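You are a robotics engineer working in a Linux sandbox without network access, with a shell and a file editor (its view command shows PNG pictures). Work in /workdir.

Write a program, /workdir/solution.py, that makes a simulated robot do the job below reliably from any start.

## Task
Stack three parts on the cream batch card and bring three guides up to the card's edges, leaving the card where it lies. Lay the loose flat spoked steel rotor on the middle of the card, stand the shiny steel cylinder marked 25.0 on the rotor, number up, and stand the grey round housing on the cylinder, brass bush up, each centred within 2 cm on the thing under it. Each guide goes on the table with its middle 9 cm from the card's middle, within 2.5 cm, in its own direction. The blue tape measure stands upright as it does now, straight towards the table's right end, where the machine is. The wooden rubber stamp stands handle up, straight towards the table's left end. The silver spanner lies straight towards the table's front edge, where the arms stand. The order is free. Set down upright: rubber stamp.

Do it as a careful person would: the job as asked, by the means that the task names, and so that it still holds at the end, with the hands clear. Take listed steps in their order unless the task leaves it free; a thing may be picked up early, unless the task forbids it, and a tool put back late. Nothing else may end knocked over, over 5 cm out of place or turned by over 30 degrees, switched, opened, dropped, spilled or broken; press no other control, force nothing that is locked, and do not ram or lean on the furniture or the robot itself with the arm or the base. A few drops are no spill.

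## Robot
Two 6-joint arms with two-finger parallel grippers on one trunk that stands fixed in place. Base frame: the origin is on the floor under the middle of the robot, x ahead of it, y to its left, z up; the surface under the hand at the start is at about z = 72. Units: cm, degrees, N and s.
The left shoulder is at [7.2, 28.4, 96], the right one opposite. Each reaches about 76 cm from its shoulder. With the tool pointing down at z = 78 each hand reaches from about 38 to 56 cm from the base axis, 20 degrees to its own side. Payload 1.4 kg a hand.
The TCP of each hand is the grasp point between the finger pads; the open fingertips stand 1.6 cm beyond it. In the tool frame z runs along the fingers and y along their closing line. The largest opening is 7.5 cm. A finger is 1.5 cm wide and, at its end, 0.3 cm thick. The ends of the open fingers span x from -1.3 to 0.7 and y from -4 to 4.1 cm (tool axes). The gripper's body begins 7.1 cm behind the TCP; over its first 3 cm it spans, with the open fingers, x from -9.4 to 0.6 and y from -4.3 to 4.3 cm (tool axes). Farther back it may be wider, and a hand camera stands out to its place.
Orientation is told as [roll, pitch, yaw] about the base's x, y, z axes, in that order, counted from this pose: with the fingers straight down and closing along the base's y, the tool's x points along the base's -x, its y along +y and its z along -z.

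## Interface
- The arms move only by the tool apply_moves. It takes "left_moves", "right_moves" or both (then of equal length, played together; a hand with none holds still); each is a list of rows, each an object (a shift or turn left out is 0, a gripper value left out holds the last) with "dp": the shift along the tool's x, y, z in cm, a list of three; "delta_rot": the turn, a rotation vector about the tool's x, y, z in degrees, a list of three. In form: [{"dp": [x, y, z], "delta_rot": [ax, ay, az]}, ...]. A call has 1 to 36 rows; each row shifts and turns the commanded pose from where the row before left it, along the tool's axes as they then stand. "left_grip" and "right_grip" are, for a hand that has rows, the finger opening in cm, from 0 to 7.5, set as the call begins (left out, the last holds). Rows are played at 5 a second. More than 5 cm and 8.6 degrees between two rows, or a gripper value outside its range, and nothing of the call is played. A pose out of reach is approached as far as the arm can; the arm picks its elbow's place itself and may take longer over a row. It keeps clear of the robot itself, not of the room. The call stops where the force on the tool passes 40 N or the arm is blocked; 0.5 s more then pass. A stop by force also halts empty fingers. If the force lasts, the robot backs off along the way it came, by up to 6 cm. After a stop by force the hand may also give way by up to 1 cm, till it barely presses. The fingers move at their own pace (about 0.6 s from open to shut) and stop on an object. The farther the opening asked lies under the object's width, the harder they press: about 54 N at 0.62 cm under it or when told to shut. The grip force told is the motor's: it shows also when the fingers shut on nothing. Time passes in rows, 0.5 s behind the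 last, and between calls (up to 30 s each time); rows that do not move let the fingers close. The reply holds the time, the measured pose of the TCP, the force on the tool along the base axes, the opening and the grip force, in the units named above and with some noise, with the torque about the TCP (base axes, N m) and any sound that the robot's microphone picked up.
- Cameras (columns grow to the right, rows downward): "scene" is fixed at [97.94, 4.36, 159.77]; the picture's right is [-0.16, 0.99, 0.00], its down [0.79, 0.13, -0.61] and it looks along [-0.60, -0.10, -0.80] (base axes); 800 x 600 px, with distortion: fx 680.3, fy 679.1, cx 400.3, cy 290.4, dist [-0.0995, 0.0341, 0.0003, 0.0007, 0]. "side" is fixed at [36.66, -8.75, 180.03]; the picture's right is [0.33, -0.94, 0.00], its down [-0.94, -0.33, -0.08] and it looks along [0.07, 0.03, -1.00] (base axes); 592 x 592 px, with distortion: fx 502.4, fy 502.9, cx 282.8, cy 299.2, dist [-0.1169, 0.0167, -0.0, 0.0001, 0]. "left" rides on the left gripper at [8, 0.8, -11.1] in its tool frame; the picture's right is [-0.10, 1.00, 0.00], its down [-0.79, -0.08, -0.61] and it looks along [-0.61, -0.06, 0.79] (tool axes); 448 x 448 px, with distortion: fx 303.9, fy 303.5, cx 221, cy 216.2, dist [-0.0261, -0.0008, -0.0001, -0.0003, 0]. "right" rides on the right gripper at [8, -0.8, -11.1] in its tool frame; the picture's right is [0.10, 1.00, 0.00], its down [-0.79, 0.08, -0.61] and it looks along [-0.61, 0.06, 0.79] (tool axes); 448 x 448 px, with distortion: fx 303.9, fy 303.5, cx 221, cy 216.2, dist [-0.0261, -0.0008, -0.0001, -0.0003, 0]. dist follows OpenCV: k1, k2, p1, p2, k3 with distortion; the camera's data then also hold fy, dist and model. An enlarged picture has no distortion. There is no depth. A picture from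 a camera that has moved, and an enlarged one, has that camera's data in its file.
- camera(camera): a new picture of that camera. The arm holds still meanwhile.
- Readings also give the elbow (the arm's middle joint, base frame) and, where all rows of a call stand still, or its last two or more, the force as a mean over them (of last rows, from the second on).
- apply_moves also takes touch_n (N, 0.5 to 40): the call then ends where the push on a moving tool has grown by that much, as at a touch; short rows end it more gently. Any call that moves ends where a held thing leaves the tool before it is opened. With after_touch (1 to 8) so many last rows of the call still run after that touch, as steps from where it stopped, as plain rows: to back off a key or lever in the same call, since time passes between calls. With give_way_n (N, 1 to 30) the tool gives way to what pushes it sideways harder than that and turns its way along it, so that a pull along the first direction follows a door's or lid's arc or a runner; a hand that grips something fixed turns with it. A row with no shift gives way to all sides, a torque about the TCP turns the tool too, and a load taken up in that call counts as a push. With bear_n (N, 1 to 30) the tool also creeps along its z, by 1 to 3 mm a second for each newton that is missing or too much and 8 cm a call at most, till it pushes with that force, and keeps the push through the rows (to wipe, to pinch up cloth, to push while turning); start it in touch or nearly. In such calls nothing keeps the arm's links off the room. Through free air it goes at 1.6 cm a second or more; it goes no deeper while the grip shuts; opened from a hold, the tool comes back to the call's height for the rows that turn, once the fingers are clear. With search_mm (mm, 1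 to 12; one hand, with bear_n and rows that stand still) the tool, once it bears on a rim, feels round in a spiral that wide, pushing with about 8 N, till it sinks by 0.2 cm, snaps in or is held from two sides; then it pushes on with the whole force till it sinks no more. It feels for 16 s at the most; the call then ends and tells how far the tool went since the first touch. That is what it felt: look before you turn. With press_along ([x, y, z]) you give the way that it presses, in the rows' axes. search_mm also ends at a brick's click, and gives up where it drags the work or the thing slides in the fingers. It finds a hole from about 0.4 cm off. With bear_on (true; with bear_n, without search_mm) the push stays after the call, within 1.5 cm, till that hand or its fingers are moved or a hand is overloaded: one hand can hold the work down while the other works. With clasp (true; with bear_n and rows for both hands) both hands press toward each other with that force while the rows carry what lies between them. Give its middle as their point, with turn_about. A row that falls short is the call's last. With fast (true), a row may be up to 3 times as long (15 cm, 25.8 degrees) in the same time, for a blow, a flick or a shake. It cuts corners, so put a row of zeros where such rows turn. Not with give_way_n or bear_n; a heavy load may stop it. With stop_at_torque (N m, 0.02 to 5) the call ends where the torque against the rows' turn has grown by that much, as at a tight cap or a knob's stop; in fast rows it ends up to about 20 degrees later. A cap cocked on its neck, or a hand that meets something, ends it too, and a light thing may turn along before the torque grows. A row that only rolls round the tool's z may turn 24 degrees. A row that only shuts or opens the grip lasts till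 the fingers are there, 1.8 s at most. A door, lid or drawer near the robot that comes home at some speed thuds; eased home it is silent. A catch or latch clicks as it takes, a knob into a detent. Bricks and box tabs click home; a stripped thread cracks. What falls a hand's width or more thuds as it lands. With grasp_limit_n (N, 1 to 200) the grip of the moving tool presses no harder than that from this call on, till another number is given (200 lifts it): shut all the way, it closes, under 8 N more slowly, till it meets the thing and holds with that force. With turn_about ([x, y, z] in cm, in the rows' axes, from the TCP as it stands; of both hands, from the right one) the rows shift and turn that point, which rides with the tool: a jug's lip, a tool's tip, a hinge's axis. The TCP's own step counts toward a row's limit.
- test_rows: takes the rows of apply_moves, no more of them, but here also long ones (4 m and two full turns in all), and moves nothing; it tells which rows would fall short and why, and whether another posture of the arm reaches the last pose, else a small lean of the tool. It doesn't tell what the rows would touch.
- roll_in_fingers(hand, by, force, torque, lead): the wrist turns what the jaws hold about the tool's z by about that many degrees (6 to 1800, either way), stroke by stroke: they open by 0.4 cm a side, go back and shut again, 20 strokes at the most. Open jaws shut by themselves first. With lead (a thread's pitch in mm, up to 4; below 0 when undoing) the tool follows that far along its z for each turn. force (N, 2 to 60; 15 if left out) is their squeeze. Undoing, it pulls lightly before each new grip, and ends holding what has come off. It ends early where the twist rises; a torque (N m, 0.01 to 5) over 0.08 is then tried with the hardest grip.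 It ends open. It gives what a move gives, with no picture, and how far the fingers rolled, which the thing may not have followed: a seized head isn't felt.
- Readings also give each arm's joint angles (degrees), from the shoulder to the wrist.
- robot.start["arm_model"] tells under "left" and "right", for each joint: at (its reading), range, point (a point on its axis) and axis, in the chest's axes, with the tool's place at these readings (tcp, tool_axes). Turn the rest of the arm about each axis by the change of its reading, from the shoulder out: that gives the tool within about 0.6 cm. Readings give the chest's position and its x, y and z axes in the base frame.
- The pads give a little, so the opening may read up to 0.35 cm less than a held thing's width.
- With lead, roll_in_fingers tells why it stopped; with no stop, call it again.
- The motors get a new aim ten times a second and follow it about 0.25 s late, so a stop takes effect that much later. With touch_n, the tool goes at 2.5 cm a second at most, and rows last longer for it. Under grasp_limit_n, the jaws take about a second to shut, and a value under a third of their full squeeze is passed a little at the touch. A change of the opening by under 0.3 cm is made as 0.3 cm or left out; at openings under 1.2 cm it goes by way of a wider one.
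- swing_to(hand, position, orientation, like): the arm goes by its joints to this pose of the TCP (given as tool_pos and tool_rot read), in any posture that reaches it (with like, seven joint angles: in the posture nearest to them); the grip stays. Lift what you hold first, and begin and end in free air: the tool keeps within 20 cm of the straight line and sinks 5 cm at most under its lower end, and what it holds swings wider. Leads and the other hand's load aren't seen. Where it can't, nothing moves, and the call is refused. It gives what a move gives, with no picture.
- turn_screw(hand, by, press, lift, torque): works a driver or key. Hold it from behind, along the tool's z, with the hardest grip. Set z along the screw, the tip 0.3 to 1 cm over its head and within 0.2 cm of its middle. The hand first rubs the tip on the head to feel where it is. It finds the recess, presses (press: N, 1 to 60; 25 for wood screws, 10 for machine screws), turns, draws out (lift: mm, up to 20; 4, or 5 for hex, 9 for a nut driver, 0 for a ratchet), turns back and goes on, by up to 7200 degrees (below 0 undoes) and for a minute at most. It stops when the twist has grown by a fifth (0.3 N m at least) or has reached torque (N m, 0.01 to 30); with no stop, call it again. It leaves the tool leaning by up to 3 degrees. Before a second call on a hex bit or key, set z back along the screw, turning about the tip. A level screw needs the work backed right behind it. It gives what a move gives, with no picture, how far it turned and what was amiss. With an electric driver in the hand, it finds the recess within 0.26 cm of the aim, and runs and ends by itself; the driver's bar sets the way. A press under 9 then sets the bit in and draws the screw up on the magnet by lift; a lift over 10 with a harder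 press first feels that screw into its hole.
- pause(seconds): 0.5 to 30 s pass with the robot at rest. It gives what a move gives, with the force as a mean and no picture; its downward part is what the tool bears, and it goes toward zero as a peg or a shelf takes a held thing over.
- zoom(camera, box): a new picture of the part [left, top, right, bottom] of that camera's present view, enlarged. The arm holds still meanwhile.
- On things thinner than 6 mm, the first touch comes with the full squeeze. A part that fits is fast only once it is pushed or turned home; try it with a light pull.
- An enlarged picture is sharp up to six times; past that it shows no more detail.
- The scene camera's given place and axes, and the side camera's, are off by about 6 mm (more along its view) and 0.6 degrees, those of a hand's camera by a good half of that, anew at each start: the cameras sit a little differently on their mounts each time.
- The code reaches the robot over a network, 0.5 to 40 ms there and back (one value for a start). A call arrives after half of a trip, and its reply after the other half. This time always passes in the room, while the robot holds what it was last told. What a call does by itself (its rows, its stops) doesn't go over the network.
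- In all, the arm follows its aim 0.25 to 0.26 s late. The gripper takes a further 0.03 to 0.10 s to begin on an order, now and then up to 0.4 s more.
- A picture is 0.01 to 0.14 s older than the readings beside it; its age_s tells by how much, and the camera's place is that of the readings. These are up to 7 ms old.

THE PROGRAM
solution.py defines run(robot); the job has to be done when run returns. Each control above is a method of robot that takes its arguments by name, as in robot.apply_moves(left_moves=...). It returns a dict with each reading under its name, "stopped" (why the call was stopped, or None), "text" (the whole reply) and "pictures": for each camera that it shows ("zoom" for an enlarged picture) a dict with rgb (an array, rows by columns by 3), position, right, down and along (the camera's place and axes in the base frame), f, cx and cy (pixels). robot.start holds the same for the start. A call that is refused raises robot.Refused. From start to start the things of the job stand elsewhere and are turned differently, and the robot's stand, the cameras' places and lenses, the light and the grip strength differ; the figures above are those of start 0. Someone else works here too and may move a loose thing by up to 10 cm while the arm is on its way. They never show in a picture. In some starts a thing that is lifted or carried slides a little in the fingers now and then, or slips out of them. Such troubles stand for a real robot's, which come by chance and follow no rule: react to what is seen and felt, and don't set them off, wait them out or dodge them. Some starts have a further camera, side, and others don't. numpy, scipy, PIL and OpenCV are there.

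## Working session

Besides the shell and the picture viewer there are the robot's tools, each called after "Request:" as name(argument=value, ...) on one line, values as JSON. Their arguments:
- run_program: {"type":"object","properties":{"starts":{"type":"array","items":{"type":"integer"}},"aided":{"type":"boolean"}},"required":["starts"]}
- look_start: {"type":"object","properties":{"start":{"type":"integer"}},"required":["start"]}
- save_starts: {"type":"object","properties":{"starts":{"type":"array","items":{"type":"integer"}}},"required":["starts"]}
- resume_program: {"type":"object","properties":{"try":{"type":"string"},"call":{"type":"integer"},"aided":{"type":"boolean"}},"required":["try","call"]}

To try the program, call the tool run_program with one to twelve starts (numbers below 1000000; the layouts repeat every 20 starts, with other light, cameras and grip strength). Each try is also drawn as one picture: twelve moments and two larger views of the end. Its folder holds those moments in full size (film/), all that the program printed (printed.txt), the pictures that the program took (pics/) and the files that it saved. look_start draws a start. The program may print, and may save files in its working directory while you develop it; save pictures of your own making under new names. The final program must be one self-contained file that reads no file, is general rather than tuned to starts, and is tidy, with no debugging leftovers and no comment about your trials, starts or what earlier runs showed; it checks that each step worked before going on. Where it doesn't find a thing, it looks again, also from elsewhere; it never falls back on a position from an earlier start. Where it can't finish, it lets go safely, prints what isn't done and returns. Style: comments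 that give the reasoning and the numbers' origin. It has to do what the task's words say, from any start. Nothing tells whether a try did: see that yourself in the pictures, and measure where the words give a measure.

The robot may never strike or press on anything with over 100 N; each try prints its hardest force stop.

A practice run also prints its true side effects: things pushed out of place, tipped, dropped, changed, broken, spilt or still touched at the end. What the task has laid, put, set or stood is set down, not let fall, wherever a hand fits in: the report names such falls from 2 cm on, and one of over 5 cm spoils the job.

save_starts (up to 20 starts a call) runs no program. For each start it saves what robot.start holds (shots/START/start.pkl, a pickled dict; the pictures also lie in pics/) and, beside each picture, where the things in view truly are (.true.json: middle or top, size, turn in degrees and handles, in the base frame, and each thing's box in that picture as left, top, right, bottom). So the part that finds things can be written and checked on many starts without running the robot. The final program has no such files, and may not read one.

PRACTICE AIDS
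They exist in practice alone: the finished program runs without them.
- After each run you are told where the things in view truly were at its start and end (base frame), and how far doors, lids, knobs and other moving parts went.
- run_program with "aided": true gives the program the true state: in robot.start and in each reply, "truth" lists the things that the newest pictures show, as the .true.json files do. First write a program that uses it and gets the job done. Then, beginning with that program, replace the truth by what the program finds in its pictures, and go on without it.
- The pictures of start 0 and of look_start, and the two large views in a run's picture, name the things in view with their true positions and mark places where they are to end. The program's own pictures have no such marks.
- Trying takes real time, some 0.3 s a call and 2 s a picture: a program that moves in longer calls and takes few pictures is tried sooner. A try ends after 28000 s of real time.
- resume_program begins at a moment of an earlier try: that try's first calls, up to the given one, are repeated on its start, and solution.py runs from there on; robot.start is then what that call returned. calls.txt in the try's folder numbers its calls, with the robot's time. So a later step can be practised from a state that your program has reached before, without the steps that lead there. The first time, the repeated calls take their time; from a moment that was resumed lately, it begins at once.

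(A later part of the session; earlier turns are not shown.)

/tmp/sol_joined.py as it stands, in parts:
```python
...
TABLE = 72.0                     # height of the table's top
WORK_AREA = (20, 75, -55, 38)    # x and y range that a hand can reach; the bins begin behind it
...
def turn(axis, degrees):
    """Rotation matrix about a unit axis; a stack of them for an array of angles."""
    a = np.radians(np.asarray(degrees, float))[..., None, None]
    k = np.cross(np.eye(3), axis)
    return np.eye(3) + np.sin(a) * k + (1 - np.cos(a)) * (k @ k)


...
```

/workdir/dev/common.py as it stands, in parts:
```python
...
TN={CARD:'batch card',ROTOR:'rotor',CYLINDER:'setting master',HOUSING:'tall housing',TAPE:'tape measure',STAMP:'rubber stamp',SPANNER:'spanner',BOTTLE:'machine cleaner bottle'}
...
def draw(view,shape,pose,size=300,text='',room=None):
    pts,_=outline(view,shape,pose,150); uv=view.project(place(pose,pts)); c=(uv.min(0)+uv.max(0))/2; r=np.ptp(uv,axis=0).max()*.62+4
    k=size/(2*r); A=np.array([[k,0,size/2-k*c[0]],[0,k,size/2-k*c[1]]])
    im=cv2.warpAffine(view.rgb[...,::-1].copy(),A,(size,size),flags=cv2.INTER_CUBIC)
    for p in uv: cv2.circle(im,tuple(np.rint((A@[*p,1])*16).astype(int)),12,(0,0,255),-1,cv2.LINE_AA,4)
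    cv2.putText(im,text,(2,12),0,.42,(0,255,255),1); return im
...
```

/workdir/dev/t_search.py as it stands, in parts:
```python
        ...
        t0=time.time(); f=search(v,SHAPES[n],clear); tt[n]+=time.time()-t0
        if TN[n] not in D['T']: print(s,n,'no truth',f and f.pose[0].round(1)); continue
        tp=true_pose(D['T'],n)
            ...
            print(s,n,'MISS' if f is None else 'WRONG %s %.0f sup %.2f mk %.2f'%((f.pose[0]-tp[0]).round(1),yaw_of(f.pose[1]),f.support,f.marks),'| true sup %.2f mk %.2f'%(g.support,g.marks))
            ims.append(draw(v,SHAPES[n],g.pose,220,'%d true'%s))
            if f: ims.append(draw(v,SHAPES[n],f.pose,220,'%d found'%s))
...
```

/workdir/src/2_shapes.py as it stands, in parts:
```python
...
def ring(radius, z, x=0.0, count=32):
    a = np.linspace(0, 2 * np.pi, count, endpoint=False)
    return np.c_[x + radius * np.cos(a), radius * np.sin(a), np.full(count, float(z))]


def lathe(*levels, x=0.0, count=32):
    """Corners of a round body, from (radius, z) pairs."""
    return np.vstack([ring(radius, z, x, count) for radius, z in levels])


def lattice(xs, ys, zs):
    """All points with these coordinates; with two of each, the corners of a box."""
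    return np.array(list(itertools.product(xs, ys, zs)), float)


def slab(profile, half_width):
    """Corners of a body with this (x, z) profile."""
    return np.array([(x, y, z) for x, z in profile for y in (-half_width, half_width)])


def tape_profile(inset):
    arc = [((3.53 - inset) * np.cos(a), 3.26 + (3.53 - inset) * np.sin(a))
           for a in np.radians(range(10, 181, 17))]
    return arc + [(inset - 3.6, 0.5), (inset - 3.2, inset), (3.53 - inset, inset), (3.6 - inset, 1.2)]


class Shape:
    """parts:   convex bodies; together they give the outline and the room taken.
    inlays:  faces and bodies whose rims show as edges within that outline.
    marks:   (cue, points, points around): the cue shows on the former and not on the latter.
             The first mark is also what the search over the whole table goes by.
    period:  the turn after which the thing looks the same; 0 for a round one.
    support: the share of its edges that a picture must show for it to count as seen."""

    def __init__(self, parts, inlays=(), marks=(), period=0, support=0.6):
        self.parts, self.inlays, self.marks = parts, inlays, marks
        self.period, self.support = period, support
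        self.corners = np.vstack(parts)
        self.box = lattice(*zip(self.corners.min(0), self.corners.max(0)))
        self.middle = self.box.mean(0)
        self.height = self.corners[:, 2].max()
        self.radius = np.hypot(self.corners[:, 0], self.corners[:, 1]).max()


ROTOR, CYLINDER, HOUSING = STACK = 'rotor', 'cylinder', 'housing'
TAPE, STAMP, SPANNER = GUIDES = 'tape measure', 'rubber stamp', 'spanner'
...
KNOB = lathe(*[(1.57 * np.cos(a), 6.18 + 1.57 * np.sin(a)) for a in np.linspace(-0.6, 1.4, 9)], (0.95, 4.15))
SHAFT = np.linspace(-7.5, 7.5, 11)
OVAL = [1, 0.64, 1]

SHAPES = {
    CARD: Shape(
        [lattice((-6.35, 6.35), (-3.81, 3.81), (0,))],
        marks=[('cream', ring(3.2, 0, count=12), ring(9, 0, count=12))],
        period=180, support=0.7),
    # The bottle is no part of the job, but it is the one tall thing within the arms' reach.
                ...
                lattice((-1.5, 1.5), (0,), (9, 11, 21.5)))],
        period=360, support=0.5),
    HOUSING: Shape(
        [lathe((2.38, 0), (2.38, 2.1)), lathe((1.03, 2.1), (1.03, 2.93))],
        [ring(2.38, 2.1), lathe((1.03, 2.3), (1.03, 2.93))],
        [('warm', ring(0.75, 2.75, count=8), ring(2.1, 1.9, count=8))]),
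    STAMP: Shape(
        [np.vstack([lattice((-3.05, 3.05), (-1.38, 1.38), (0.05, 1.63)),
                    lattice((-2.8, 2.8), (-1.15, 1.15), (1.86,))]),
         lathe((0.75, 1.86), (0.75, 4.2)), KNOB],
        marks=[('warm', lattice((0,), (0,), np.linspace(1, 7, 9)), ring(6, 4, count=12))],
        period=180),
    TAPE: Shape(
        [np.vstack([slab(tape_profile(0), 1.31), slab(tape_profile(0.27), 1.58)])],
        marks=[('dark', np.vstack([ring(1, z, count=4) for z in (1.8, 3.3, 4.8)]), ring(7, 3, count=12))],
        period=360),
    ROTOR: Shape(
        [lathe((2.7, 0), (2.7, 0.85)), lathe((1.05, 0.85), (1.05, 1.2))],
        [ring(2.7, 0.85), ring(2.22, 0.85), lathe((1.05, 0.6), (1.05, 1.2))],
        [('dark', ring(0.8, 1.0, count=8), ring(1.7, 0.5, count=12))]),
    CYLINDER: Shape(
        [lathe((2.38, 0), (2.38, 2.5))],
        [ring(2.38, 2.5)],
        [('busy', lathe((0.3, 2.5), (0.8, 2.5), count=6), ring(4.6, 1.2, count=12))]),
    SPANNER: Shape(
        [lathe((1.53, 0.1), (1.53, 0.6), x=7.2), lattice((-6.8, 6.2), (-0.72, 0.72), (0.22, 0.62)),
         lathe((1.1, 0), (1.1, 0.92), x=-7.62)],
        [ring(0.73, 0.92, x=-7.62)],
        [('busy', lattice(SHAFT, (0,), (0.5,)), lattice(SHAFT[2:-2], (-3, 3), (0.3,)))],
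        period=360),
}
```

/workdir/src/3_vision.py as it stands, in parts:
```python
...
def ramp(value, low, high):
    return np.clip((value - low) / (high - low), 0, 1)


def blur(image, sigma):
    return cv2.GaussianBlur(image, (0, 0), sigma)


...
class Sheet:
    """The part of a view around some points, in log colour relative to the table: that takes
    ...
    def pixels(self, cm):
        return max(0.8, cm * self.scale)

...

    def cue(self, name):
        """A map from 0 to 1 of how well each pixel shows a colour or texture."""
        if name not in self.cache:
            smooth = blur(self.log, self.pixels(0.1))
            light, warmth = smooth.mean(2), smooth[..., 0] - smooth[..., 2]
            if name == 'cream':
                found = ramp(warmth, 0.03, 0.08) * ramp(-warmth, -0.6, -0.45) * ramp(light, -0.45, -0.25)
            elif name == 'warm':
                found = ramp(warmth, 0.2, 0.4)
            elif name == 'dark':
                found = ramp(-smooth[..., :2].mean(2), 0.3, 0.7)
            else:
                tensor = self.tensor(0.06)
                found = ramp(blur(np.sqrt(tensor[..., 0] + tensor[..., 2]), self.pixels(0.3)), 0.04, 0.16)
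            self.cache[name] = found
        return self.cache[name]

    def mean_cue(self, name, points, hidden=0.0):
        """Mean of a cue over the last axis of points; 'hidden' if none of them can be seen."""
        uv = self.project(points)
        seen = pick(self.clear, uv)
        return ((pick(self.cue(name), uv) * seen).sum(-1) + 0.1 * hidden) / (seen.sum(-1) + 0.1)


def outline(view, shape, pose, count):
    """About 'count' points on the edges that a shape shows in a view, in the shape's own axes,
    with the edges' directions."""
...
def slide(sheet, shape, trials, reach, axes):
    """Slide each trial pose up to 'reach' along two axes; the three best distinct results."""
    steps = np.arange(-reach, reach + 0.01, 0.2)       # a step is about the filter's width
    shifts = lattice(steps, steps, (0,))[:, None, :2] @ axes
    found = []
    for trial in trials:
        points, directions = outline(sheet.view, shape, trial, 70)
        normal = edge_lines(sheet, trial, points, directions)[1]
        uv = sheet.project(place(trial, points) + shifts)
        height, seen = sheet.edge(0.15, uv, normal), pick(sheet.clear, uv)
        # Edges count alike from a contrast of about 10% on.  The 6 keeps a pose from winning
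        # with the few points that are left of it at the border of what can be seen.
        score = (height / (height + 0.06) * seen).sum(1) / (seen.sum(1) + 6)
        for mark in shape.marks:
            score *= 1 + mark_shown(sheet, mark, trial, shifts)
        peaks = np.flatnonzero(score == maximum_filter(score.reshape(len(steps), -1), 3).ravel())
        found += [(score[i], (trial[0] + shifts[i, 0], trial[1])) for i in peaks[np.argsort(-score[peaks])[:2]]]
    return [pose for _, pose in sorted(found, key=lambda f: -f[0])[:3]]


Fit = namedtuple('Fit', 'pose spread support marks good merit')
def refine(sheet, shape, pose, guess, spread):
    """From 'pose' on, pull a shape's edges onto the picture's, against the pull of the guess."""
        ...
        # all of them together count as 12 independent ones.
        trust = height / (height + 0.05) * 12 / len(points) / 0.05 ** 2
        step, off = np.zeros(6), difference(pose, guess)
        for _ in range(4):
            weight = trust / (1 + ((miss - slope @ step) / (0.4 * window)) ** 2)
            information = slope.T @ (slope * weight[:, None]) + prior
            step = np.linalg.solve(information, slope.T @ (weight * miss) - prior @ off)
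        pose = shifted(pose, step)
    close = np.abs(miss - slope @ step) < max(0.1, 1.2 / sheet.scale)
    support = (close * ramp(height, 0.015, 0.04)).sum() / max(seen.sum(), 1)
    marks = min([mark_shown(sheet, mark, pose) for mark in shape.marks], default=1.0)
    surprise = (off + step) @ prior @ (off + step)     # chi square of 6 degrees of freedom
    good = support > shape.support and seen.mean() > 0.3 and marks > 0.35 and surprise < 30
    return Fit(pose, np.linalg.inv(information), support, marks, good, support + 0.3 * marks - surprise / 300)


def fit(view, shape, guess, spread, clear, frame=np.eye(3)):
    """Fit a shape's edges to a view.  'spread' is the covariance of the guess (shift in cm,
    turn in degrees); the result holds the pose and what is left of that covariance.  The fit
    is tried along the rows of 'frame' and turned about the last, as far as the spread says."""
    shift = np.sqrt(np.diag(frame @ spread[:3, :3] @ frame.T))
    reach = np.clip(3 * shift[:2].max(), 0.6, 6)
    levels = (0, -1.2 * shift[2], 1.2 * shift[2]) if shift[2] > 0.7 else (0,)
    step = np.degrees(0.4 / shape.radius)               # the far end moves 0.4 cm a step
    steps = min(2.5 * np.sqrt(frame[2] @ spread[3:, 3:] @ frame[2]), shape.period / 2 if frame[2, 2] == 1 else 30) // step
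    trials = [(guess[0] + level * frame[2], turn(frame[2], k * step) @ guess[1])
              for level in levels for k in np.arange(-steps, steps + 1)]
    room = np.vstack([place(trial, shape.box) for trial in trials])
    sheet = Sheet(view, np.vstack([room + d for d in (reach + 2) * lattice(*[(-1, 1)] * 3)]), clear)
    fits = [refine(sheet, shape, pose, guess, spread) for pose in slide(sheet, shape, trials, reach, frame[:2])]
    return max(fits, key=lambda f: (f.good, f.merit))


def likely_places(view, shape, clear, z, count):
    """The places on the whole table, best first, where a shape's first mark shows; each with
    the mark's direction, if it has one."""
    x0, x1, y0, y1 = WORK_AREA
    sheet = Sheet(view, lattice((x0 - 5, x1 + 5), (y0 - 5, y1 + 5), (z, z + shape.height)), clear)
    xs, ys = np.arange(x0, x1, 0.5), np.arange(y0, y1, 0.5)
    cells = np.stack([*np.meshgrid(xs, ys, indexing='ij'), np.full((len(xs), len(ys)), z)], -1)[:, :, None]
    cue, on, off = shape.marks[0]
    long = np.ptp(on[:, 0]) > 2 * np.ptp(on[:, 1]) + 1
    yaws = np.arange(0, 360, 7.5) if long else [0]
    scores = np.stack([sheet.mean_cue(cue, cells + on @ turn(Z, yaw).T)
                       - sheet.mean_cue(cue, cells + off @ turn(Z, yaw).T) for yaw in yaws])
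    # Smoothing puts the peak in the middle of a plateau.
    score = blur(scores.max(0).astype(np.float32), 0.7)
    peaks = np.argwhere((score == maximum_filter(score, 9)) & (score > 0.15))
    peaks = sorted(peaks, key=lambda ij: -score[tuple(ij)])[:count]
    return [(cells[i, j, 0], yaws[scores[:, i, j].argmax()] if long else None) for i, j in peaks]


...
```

View /workdir/dev/a.png

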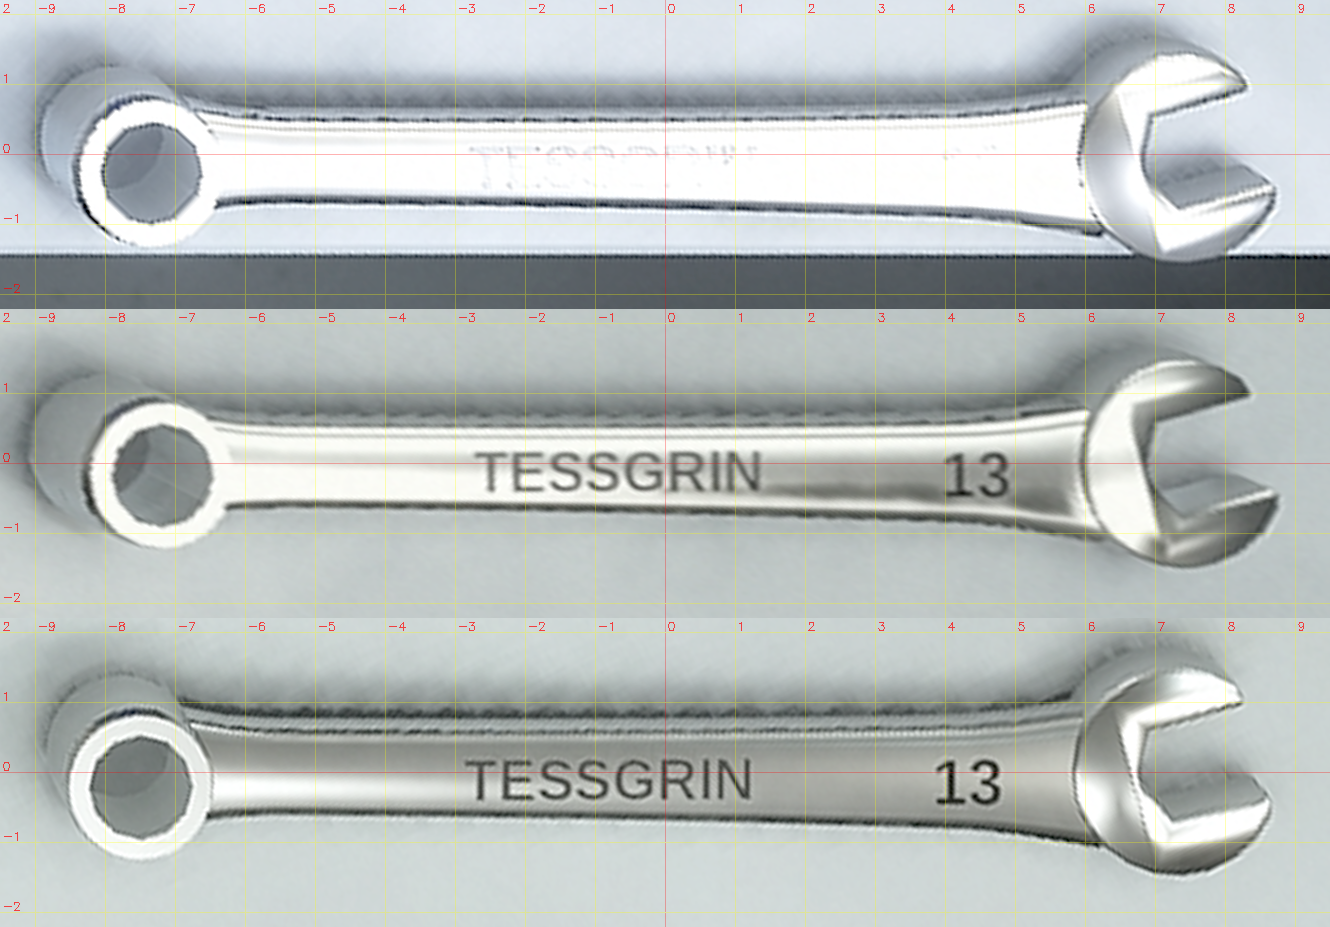

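```bash
cd /workdir; python3 - <<'E'
s=open('/workdir/src/2_shapes.py').read()
a=s.index('def tape_profile'); b=s.index('class Shape')
s=s[:a]+'''def plate(plan, low, high):
    """Corners of a body with this (x, y) plan."""
    return np.array([(x, y, z) for x, y in plan for z in (low, high)])


def tape_profile(inset):
    arc = [((3.53 - inset) * np.cos(a), 3.25 + (3.53 - inset) * np.sin(a))
           for a in np.radians(range(10, 171, 16))]
    return arc + [(side * (x - inset), z) for side in (-1, 1) for x, z in ((3.58, 0.4), (3.35, inset))]


'''+s[b:]
s=s.replace('''             The first mark is also what the search over the whole table goes by.
    period:  the turn after which the thing looks the same; 0 for a round one.
    support: the share of its edges that a picture must show for it to count as seen."""

    def __init__(self, parts, inlays=(), marks=(), period=0, support=0.6):
        self.parts, self.inlays, self.marks = parts, inlays, marks
        self.period, self.support = period, support
''','''    period:  the turn after which the thing stands the same; 0 for a round one.
    support: the share of its edges that a picture must show for it to count as seen.
    lopsided: half a turn changes its looks, so it is fitted both ways round."""

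    def __init__(self, parts, inlays=(), marks=(), period=0, support=0.6, lopsided=False):
        self.parts, self.inlays, self.marks = parts, inlays, marks
        self.period, self.support = period, support
        self.ways = [self]
        if lopsided:
            parts, inlays = ([body * [-1, -1, 1] for body in bodies] for bodies in (parts, inlays))
            self.ways.append(Shape(parts, inlays, marks, period, support))
''')
a=s.index("    HOUSING: Shape(")
s=s[:a]+'''    HOUSING: Shape(
        [lathe((2.38, 0), (2.38, 2.1)), lathe((1.03, 2.1), (1.03, 2.93))],
        [ring(2.38, 2.1), lathe((1.03, 2.3), (1.03, 2.93))],
        [('brass', ring(0.75, 2.6, count=8), ring(2.3, 1.5, count=8)),
         ('busy', ring(0.6, 2.9, count=8), ring(5, 1, count=12))]),
    STAMP: Shape(
        [np.vstack([lattice((-3.05, 3.05), (-1.38, 1.38), (0.05, 1.63)),
                    lattice((-2.8, 2.8), (-1.15, 1.15), (1.86,))]),
         lathe((0.75, 1.86), (0.75, 4.2)), KNOB],
        marks=[('warm', np.vstack([ring(0.5, z, count=3) for z in (1, 3, 5, 6.5)]), ring(6, 4, count=12))],
        period=180),
    TAPE: Shape(
        [np.vstack([slab(tape_profile(0), 1.31), slab(tape_profile(0.27), 1.58)])],
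        marks=[('dark', lathe((1, 1.8), (1, 3.3), (1, 4.8), count=4), ring(7, 3, count=12)),
               ('near blue', lathe((1.5, 3), (1.5, 5), count=6), ring(8, 3, count=12))],
        period=180),
    ROTOR: Shape(
        [lathe((2.7, 0), (2.7, 0.85)), lathe((1.05, 0.85), (1.05, 1.2))],
        [ring(2.7, 0.85), ring(2.22, 0.85), lathe((1.05, 0.6), (1.05, 1.2))],
        [('dark', ring(0.7, 1.0, count=8), ring(3.8, 0.4, count=12)),
         ('busy', ring(1.7, 0.6, count=16), ring(4.4, 0.4, count=12))]),
    CYLINDER: Shape(
        [lathe((2.38, 0), (2.38, 2.5))],
        [ring(2.38, 2.5)],
        [('busy', lathe((0.3, 2.5), (0.8, 2.5), count=6), ring(4.6, 1.2, count=12)),
         ('plain', ring(1.85, 2.5, count=16), ring(0.5, 2.5, count=8))]),
    SPANNER: Shape(
        [plate([(-6.8, -0.58), (-6.8, 0.58), (6.1, 0.74), (6.1, -0.74)], 0.25, 0.58),
         lathe((1.05, 0), (1.05, 0.9), x=-7.62),
         plate([(5.9, 0), (6.3, 1.0), (6.85, 0.62), (6.85, -0.6), (6.3, -1.0)], 0.05, 0.6),
         plate([(6.3, 1.0), (6.8, 1.35), (7.4, 1.46), (7.9, 1.35), (8.3, 1.02), (6.7, 0.58)], 0.05, 0.6),
         plate([(6.3, -1.0), (6.8, -1.35), (7.4, -1.46), (8.2, -1.2), (8.7, -0.45), (6.7, -0.8)], 0.05, 0.6)],
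        [ring(0.72, 0.9, x=-7.62)],
        [('busy', lattice(SHAFT, (-0.5, 0.5), (0.5,)), lattice(SHAFT[2:-2], (-3.2, 3.2), (0.3,))),
         ('busy', lattice((-8, -7, 7, 8), (-0.8, 0.8), (0.5,)), lattice((-11, 11), (-1, 1), (0.3,)))],
        period=180, support=0.55, lopsided=True),
}
'''
s=s.replace("SHAFT = np.linspace(-7.5, 7.5, 11)","SHAFT = np.linspace(-7.5, 7.5, 9)")
s=s.replace("period=360, support=0.5)","period=360, support=0.45)")
open('/workdir/src/2_shapes.py','w').write(s)

s=open('/workdir/src/3_vision.py').read()
a=s.index("    def cue(self"); b=s.index("    def mean_cue")
s=s[:a]+'''    def cue(self, name):
        """A map from 0 to 1 of how well each pixel shows a colour or texture.  Each ramp runs
        from what bare table shows to what the thing shows in the poorest light."""
        if name in self.cache:
            return self.cache[name]
        red, green, blue = cv2.split(blur(self.log, self.pixels(0.1)))
        warmth, blueness = red - blue, ramp(blue - (red + green) / 2, 0.15, 0.3)
        if name == 'cream':
            found = ramp(warmth, 0.015, 0.05) * ramp(-warmth, -0.6, -0.45) * ramp(green, -0.45, -0.25)
        elif name == 'warm':
            found = ramp(warmth, 0.2, 0.4)
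        elif name == 'brass':       # its top may glare white, but then its side still shows
            found = ramp(blur(ramp(warmth, 0.1, 0.35), self.pixels(0.3)), 0.05, 0.3)
        elif name == 'dark':
            found = np.maximum(ramp(-(red + green) / 2, 0.3, 0.7), blueness)
        elif name == 'near blue':
            found = ramp(cv2.blur(blueness, (int(5 * self.scale),) * 2), 0.005, 0.03)
        else:
            tensor = self.tensor(0.05)
            steps = np.sqrt(tensor[..., 0] + tensor[..., 2])
            found = (ramp(blur(steps, self.pixels(0.3)), 0.04, 0.16) if name == 'busy' else
                     1 - ramp(blur(steps, self.pixels(0.08)), 0.04, 0.12))
        self.cache[name] = found
        return found

'''+s[b:]
s=s.replace('''    fits = [refine(sheet, shape, pose, guess, spread) for pose in slide(sheet, shape, trials, reach, frame[:2])]
''','''    fits = [refine(sheet, way, pose, guess, spread)
            for way in shape.ways for pose in slide(sheet, way, trials, reach, frame[:2])]
''')
a=s.index('def likely_places')
s=s[:a]+'''def likely_places(view, shape, clear, z):
    """The places on the whole table, best first, where a shape's marks show; each with the
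    marks' direction, if they have one."""
    x0, x1, y0, y1 = WORK_AREA
    sheet = Sheet(view, lattice((x0 - 5, x1 + 5), (y0 - 5, y1 + 5), (z, z + shape.height)), clear)
    xs, ys = np.arange(x0, x1, 0.5), np.arange(y0, y1, 0.5)
    cells = np.stack([*np.meshgrid(xs, ys, indexing='ij'), np.full((len(xs), len(ys)), z)], -1)[:, :, None]
    extent = np.ptp(shape.marks[0][1], axis=0)
    yaws = np.arange(0, shape.period, shape.period / 24) if extent[0] > 2 * extent[1] else [None]
    scores = np.ones((len(yaws), len(xs), len(ys)), np.float32)
    for score, yaw in zip(scores, yaws):
        R = turn(Z, yaw or 0)
        for cue, on, off in shape.marks:
            score *= sheet.mean_cue(cue, cells + on @ R.T, 0) * (1 - 0.9 * sheet.mean_cue(cue, cells + off @ R.T, 0.3))
    score = blur(scores.max(0), 0.7)        # smoothing puts the peak in the middle of a plateau
    peaks = np.argwhere((score == maximum_filter(score, 9)) & (score > 0.05))
    peaks = sorted(peaks, key=lambda ij: -score[tuple(ij)])[:6]
    return [(cells[i, j, 0], yaws[scores[:, i, j].argmax()]) for i, j in peaks]


def search(view, shape, clear, z=TABLE):
    """The best fit of a shape that stands anywhere on the table, or None."""
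    fits = []
    for p, yaw in likely_places(view, shape, clear, z):
        reach = 0.4 + 0.08 * (shape.radius + shape.height)
        spread = np.diag([reach, reach, 0.15, 1, 1, 500 if yaw is None else shape.period / 20]) ** 2
        fits.append(fit(view, shape, (p, turn(Z, yaw or 0)), spread, clear))
        if fits[-1].good and fits[-1].merit > shape.support + 0.45:       # nothing else will beat that
            break
    return max((f for f in fits if f.good), key=lambda f: f.merit, default=None)


def stitch(tiles):
    """Join overlapping enlarged pictures of one camera into one.  They differ in f, cx and cy,
    and in their exposure, which is evened out where they overlap."""
    f = min(tile['f'] for tile in tiles)
    spans = [(-np.array([t['cx'], t['cy']]) * f / t['f'], np.array(t['rgb'].shape[1::-1]) * f / t['f'])
             for t in tiles]
    low = np.min([corner for corner, _ in spans], 0)
    size = tuple(int(n) for n in np.max([corner + extent for corner, extent in spans], 0) - low)
    total = np.zeros((size[1], size[0], 4), np.float32)       # weighted colours, and the weight
    for tile, (corner, _) in zip(tiles, spans):
        inside = np.pad(np.ones(np.subtract(tile['rgb'].shape[:2], 4), np.uint8), 2)
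        layer = np.dstack([tile['rgb'], cv2.distanceTransform(inside, cv2.DIST_C, 3)])
        layer = cv2.warpAffine(layer, np.c_[np.eye(2) * f / tile['f'], corner - low], size)
        both = (layer[..., 3] > 0) & (total[..., 3] > 0)
        if both.any():
            layer[..., :3] *= (total[both, :3] / total[both, 3:]).mean(0) / layer[both, :3].mean(0)
        layer[..., :3] *= layer[..., 3:]
        total += layer
    rgb = total[..., :3] / np.maximum(total[..., 3:], 1e-6)
    return dict(tiles[0], rgb=rgb, f=f, cx=-low[0], cy=-low[1])
'''
open('/workdir/src/3_vision.py','w').write(s)
s=open('/workdir/dev/common.py').read()
s=s.replace("view.rgb[...,::-1].copy()","np.clip(view.rgb[...,::-1],0,255).astype(np.uint8)")
open('/workdir/dev/common.py','w').write(s)
E
cd dev; python3 t_search.py scene_tiles > o1.txt & python3 t_search.py side_tiles > o2.txt; wait; cat o1.txt; echo; cat o2.txt
```

```text
22 spray bottle no truth [65.9 28.6 72. ]
22 cylinder MISS | true sup 0.85 mk 0.74
23 spray bottle no truth [65.6 28.2 72. ]
23 cylinder MISS | true sup 0.88 mk 0.82
24 cylinder MISS | true sup 0.88 mk 0.70
28 cylinder MISS | true sup 0.82 mk 0.38
30 rotor MISS | true sup 0.64 mk 0.92
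card t 0.68 min [0.88 0.72] med [0.99 0.99]
spray bottle t 3.58 min [0.45 0.45] med [0.61 0.99]
housing t 0.29 min [0.78 0.76] med [0.86 0.9 ]
rubber stamp t 0.60 min [0.65 0.89] med [0.89 1.  ]
tape measure t 1.29 min [0.72 0.35] med [0.88 0.78]
rotor t 0.36 min [0.6  0.66] med [0.87 0.98]
cylinder t 0.39 min [0.62 0.79] med [0.85 0.9 ]
spanner t 4.22 min [0.63 0.6 ] med [0.75 0.82]

20 spray bottle WRONG [-0.2 -0.4 -0. ] 42 sup 0.52 mk 0.97 | true sup 0.72 mk 0.40
21 spanner MISS | true sup 0.48 mk 0.47
22 spray bottle no truth [64.7 29.4 72. ]
22 cylinder WRONG [ 17.8 -40.6  -0. ] -1 sup 0.91 mk 0.67 | true sup 0.75 mk 0.73
22 spanner WRONG [ 28.  -39.8  -0. ] 21 sup 0.72 mk 0.66 | true sup 0.64 mk 0.42
23 spray bottle no truth [65.7 27.5 72. ]
23 cylinder WRONG [ 23.8 -31.8   0. ] -1 sup 0.87 mk 0.81 | true sup 0.91 mk 0.60
25 card MISS | true sup 0.51 mk 0.98
25 housing MISS | true sup 0.78 mk 0.38
25 cylinder WRONG [ 13. -28.   0.] 2 sup 0.93 mk 0.74 | true sup 0.90 mk 0.72
27 rotor MISS | true sup 0.73 mk 0.50
28 spray bottle MISS | true sup 0.69 mk 0.31
28 spanner WRONG [ 41.  -47.8  -0. ] 55 sup 0.74 mk 0.58 | true sup 0.78 mk 0.56
30 spray bottle MISS | true sup 0.66 mk 0.34
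31 spanner WRONG [44.6 45.7  0. ] 150 sup 0.83 mk 0.60 | true sup 0.66 mk 0.62
32 card MISS | true sup 0.09 mk 0.04
32 cylinder MISS | true sup 0.68 mk 0.16
32 spanner WRONG [ 36.8 -43.1   0. ] 13 sup 0.71 mk 0.62 | true sup 0.59 mk 0.39
33 spanner MISS | true sup 0.73 mk 0.61
36 cylinder MISS | true sup 0.88 mk 0.84
36 spanner MISS | true sup 0.47 mk 0.36
39 cylinder MISS | true sup 0.96 mk 0.74
39 spanner WRONG [ 46.3 -37.2   0. ] 41 sup 0.80 mk 0.61 | true sup 0.73 mk 0.65
card t 1.06 min [0.98 0.87] med [0.99 1.  ]
spray bottle t 3.09 min [0.54 0.39] med [0.69 0.5 ]
housing t 0.24 min [0.83 0.88] med [0.91 0.97]
rubber stamp t 0.46 min [0.72 0.96] med [0.9 1. ]
tape measure t 0.82 min [0.73 0.57] med [0.88 0.86]
rotor t 0.31 min [0.63 0.67] med [0.78 0.97]
cylinder t 0.31 min [0.75 0.8 ] med [0.88 0.87]
spanner t 4.70 min [0.74 0.57] med [0.75 0.66]
```

View /workdir/dev/side_tiles.png

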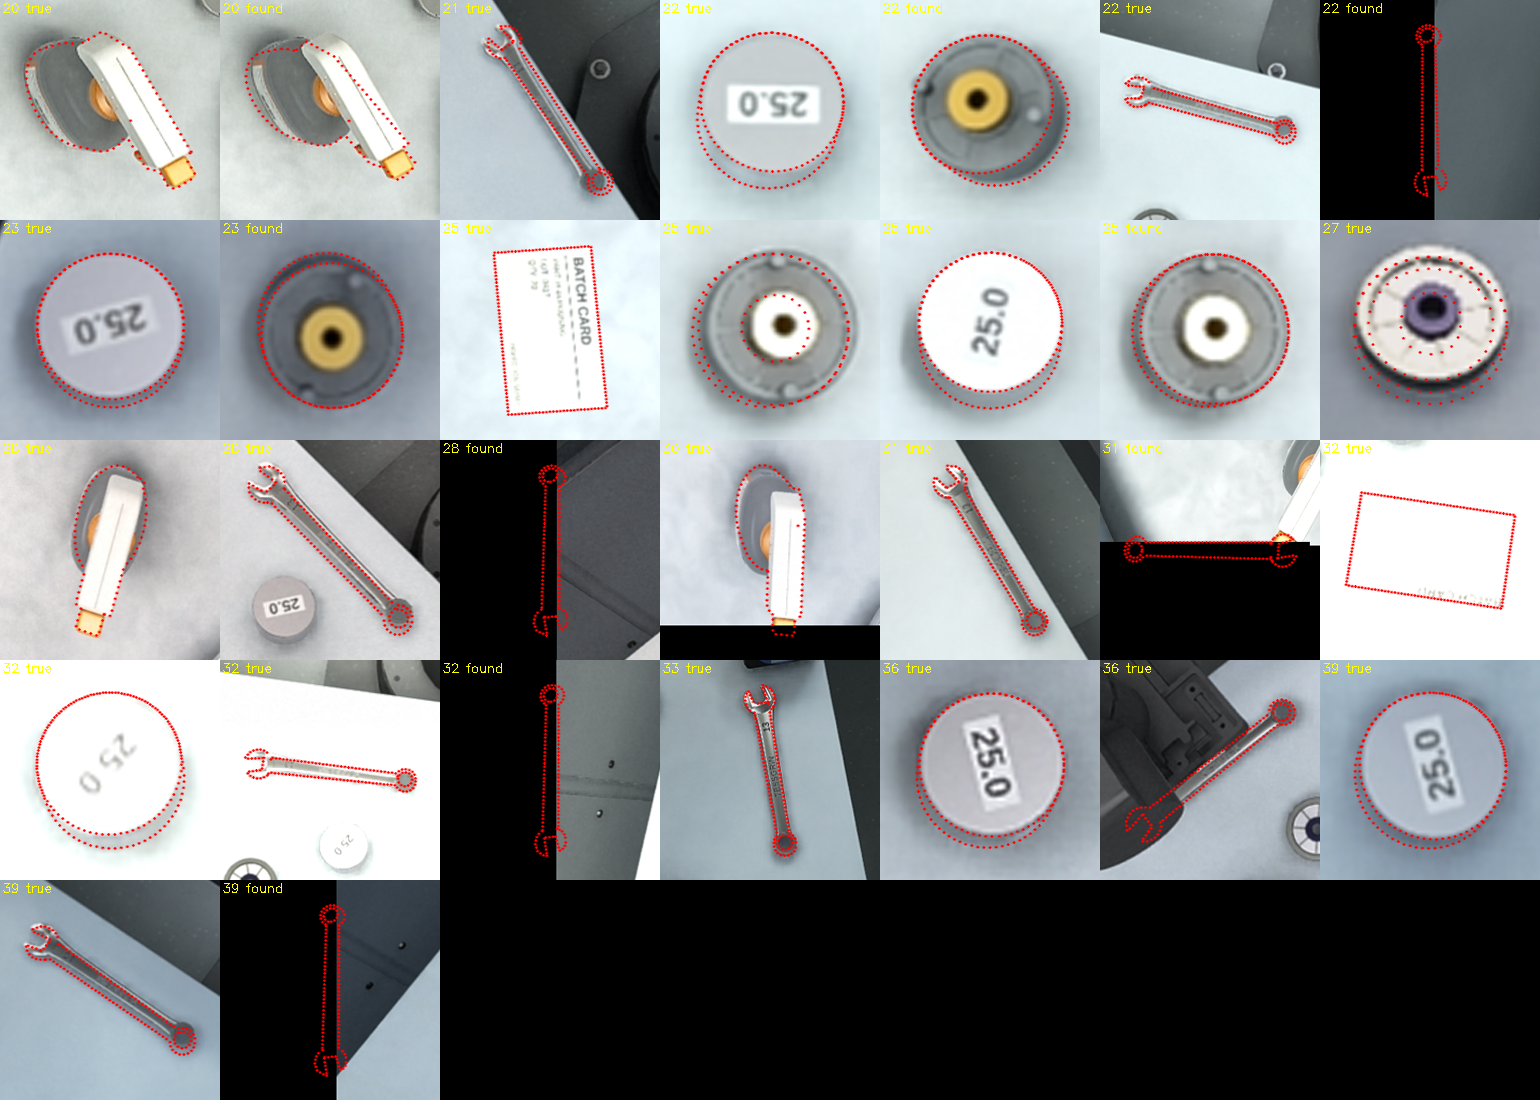

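```bash
cd /workdir; python3 - <<'E'
s=open('/workdir/src/3_vision.py').read()
s=s.replace('''        inside = np.pad(np.ones(np.subtract(tile['rgb'].shape[:2], 4), np.uint8), 2)
        layer = np.dstack([tile['rgb'], cv2.distanceTransform(inside, cv2.DIST_C, 3)])
        layer = cv2.warpAffine(layer, np.c_[np.eye(2) * f / tile['f'], corner - low], size)
        both = (layer[..., 3] > 0) & (total[..., 3] > 0)
''','''        inside = np.pad(np.ones(np.subtract(tile['rgb'].shape[:2], 2), np.uint8), 1)
        layer = np.dstack([tile['rgb'], cv2.distanceTransform(inside, cv2.DIST_C, 3) + 1e-3])
        affine = np.c_[np.eye(2) * f / tile['f'], corner - low]
        layer = cv2.warpAffine(layer, affine, size, borderMode=cv2.BORDER_REPLICATE)
        both = (layer[..., 3] > 1) & (total[..., 3] > 1)
''').replace("rgb = total[..., :3] / np.maximum(total[..., 3:], 1e-6)\n    return dict(tiles[0], rgb=rgb,","return dict(tiles[0], rgb=total[..., :3] / total[..., 3:],")
s=s.replace('''peaks[np.argsort(-score[peaks])[:2]]]
    return [pose for _, pose in sorted(found, key=lambda f: -f[0])[:3]]
''','''peaks[np.argsort(-score[peaks])[:4]]]
    best, kept = max(score for score, _ in found), []
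    for score, pose in sorted(found, key=lambda f: -f[0]):
        if score >= 0.8 * best and all(np.linalg.norm(pose[0] - other[0]) > 0.3 for other in kept):
            kept.append(pose)
    return kept[:4]
''').replace("the three best distinct results","the best distinct results")
s=s.replace('''    return Fit(pose, np.linalg.inv(information), support, marks, good, support + 0.3 * marks - surprise / 300)''',
'''    # Among good fits, crisp edges right under the outline beat the soft ones of a shadow.
    crisp = (height / (height + 0.08) / (1 + (residual / max(0.06, 0.7 / sheet.scale)) ** 2)).sum()
    merit = crisp / (seen.sum() + 6) + 0.2 * marks - surprise / 400
    return Fit(pose, np.linalg.inv(information), support, marks, good, merit)''')
s=s.replace("    close = np.abs(miss - slope @ step) < max(0.1, 1.2 / sheet.scale)\n    support = (close * ramp","    residual = np.abs(miss - slope @ step)\n    support = ((residual < max(0.1, 1.2 / sheet.scale)) * ramp")
s=s.replace("if fits[-1].good and fits[-1].merit > shape.support + 0.45:       # nothing else will beat that","if fits[-1].good and fits[-1].support > shape.support + 0.2 and fits[-1].marks > 0.7:")
s=s.replace("        elif name == 'dark':","        elif name == 'no brass':\n            found = 1 - self.cue('brass')\n        elif name == 'dark':")
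s=s.replace("np.full((len(xs), len(ys)), z)], -1)[:, :, None]","np.full((len(xs), len(ys)), z)], -1)[:, :, None]")
open('/workdir/src/3_vision.py','w').write(s)
s=open('/workdir/src/2_shapes.py').read()
s=s.replace("('plain', ring(1.85, 2.5, count=16), ring(0.5, 2.5, count=8))]),","('plain', ring(1.8, 2.5, count=16), NOWHERE),\n         ('no brass', ring(0.75, 2.7, count=8), NOWHERE)]),")
s=s.replace("OVAL = [1, 0.64, 1]","OVAL = [1, 0.64, 1]\nNOWHERE = np.zeros((0, 3))")
open('/workdir/src/2_shapes.py','w').write(s)
s=open('/workdir/dev/t_search.py').read()
s=s.replace("            ims.append(draw(v,SHAPES[n],g.pose","            L=likely_places(v,SHAPES[n],clear,72.); d=[np.linalg.norm(p-g.pose[0]) for p,y in L] or [99]; print('     rank',np.argmin(d),'d %.1f'%min(d))\n            ims.append(draw(v,SHAPES[n],g.pose")
s=s.replace("        if TN[n] not in D['T']: print(s,n,'no truth',f and f.pose[0].round(1)); continue","        if TN[n] not in D['T']: continue")
open('/workdir/dev/t_search.py','w').write(s)
E
cd dev; python3 t_search.py scene_tiles > o1.txt & python3 t_search.py side_tiles > o2.txt; wait; cat o1.txt; echo; cat o2.txt
```

```text
20 cylinder MISS | true sup 0.82 mk 0.92
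     rank 5 d 19.6
22 cylinder MISS | true sup 0.85 mk 0.74
     rank 0 d 6.9
23 cylinder MISS | true sup 0.88 mk 0.81
     rank 4 d 11.5
24 spray bottle MISS | true sup 0.47 mk 0.99
     rank 0 d 0.7
24 cylinder MISS | true sup 0.88 mk 0.70
     rank 3 d 19.1
28 cylinder MISS | true sup 0.81 mk 0.38
     rank 5 d 23.6
30 rotor MISS | true sup 0.64 mk 0.92
     rank 0 d 0.4
31 tape measure WRONG [47.9 25.5 -0. ] 0 sup 0.60 mk 0.65 | true sup 0.76 mk 0.68
     rank 0 d 2.6
31 cylinder MISS | true sup 0.91 mk 0.84
     rank 2 d 8.3
card t 1.01 min [0.83 0.72] med [0.99 0.99]
spray bottle t 4.31 min [0.51 0.45] med [0.61 0.99]
housing t 0.31 min [0.78 0.76] med [0.86 0.9 ]
rubber stamp t 0.72 min [0.65 0.89] med [0.86 1.  ]
tape measure t 1.51 min [0.71 0.35] med [0.88 0.81]
rotor t 0.38 min [0.6  0.64] med [0.87 0.98]
cylinder t 0.48 min [0.62 0.81] med [0.85 0.89]
spanner t 4.69 min [0.61 0.59] med [0.75 0.78]

20 spray bottle WRONG [-0.2 -0.4 -0. ] 41 sup 0.51 mk 0.99 | true sup 0.72 mk 0.40
     rank 0 d 1.0
21 spanner MISS | true sup 0.36 mk 0.50
     rank 2 d 0.9
22 spanner MISS | true sup 0.64 mk 0.42
     rank 5 d 7.4
23 cylinder MISS | true sup 0.91 mk 0.59
     rank 5 d 29.4
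24 cylinder MISS | true sup 0.81 mk 0.85
     rank 2 d 21.3
25 card MISS | true sup 0.51 mk 0.98
     rank 1 d 1.2
25 housing MISS | true sup 0.78 mk 0.38
     rank 2 d 0.1
27 rotor MISS | true sup 0.77 mk 0.50
     rank 1 d 11.5
28 spray bottle MISS | true sup 0.58 mk 0.31
     rank 1 d 0.7
30 spray bottle MISS | true sup 0.66 mk 0.34
     rank 0 d 1.2
32 card MISS | true sup 0.09 mk 0.04
     rank 4 d 18.5
32 cylinder MISS | true sup 0.69 mk 0.16
     rank 2 d 17.9
32 spanner MISS | true sup 0.55 mk 0.33
     rank 5 d 12.5
33 spanner MISS | true sup 0.75 mk 0.58
     rank 4 d 7.3
36 cylinder MISS | true sup 0.88 mk 0.84
     rank 3 d 18.2
36 spanner MISS | true sup 0.45 mk 0.39
     rank 1 d 3.7
39 cylinder MISS | true sup 0.96 mk 0.74
     rank 3 d 17.5
card t 1.03 min [0.98 0.87] med [0.99 1.  ]
spray bottle t 3.38 min [0.54 0.39] med [0.69 0.45]
housing t 0.21 min [0.83 0.88] med [0.91 0.97]
rubber stamp t 0.51 min [0.71 0.96] med [0.87 1.  ]
tape measure t 0.94 min [0.72 0.57] med [0.88 0.86]
rotor t 0.34 min [0.63 0.68] med [0.8  0.97]
cylinder t 0.41 min [0.72 0.74] med [0.89 0.86]
spanner t 5.19 min [0.61 0.49] med [0.73 0.62]
```

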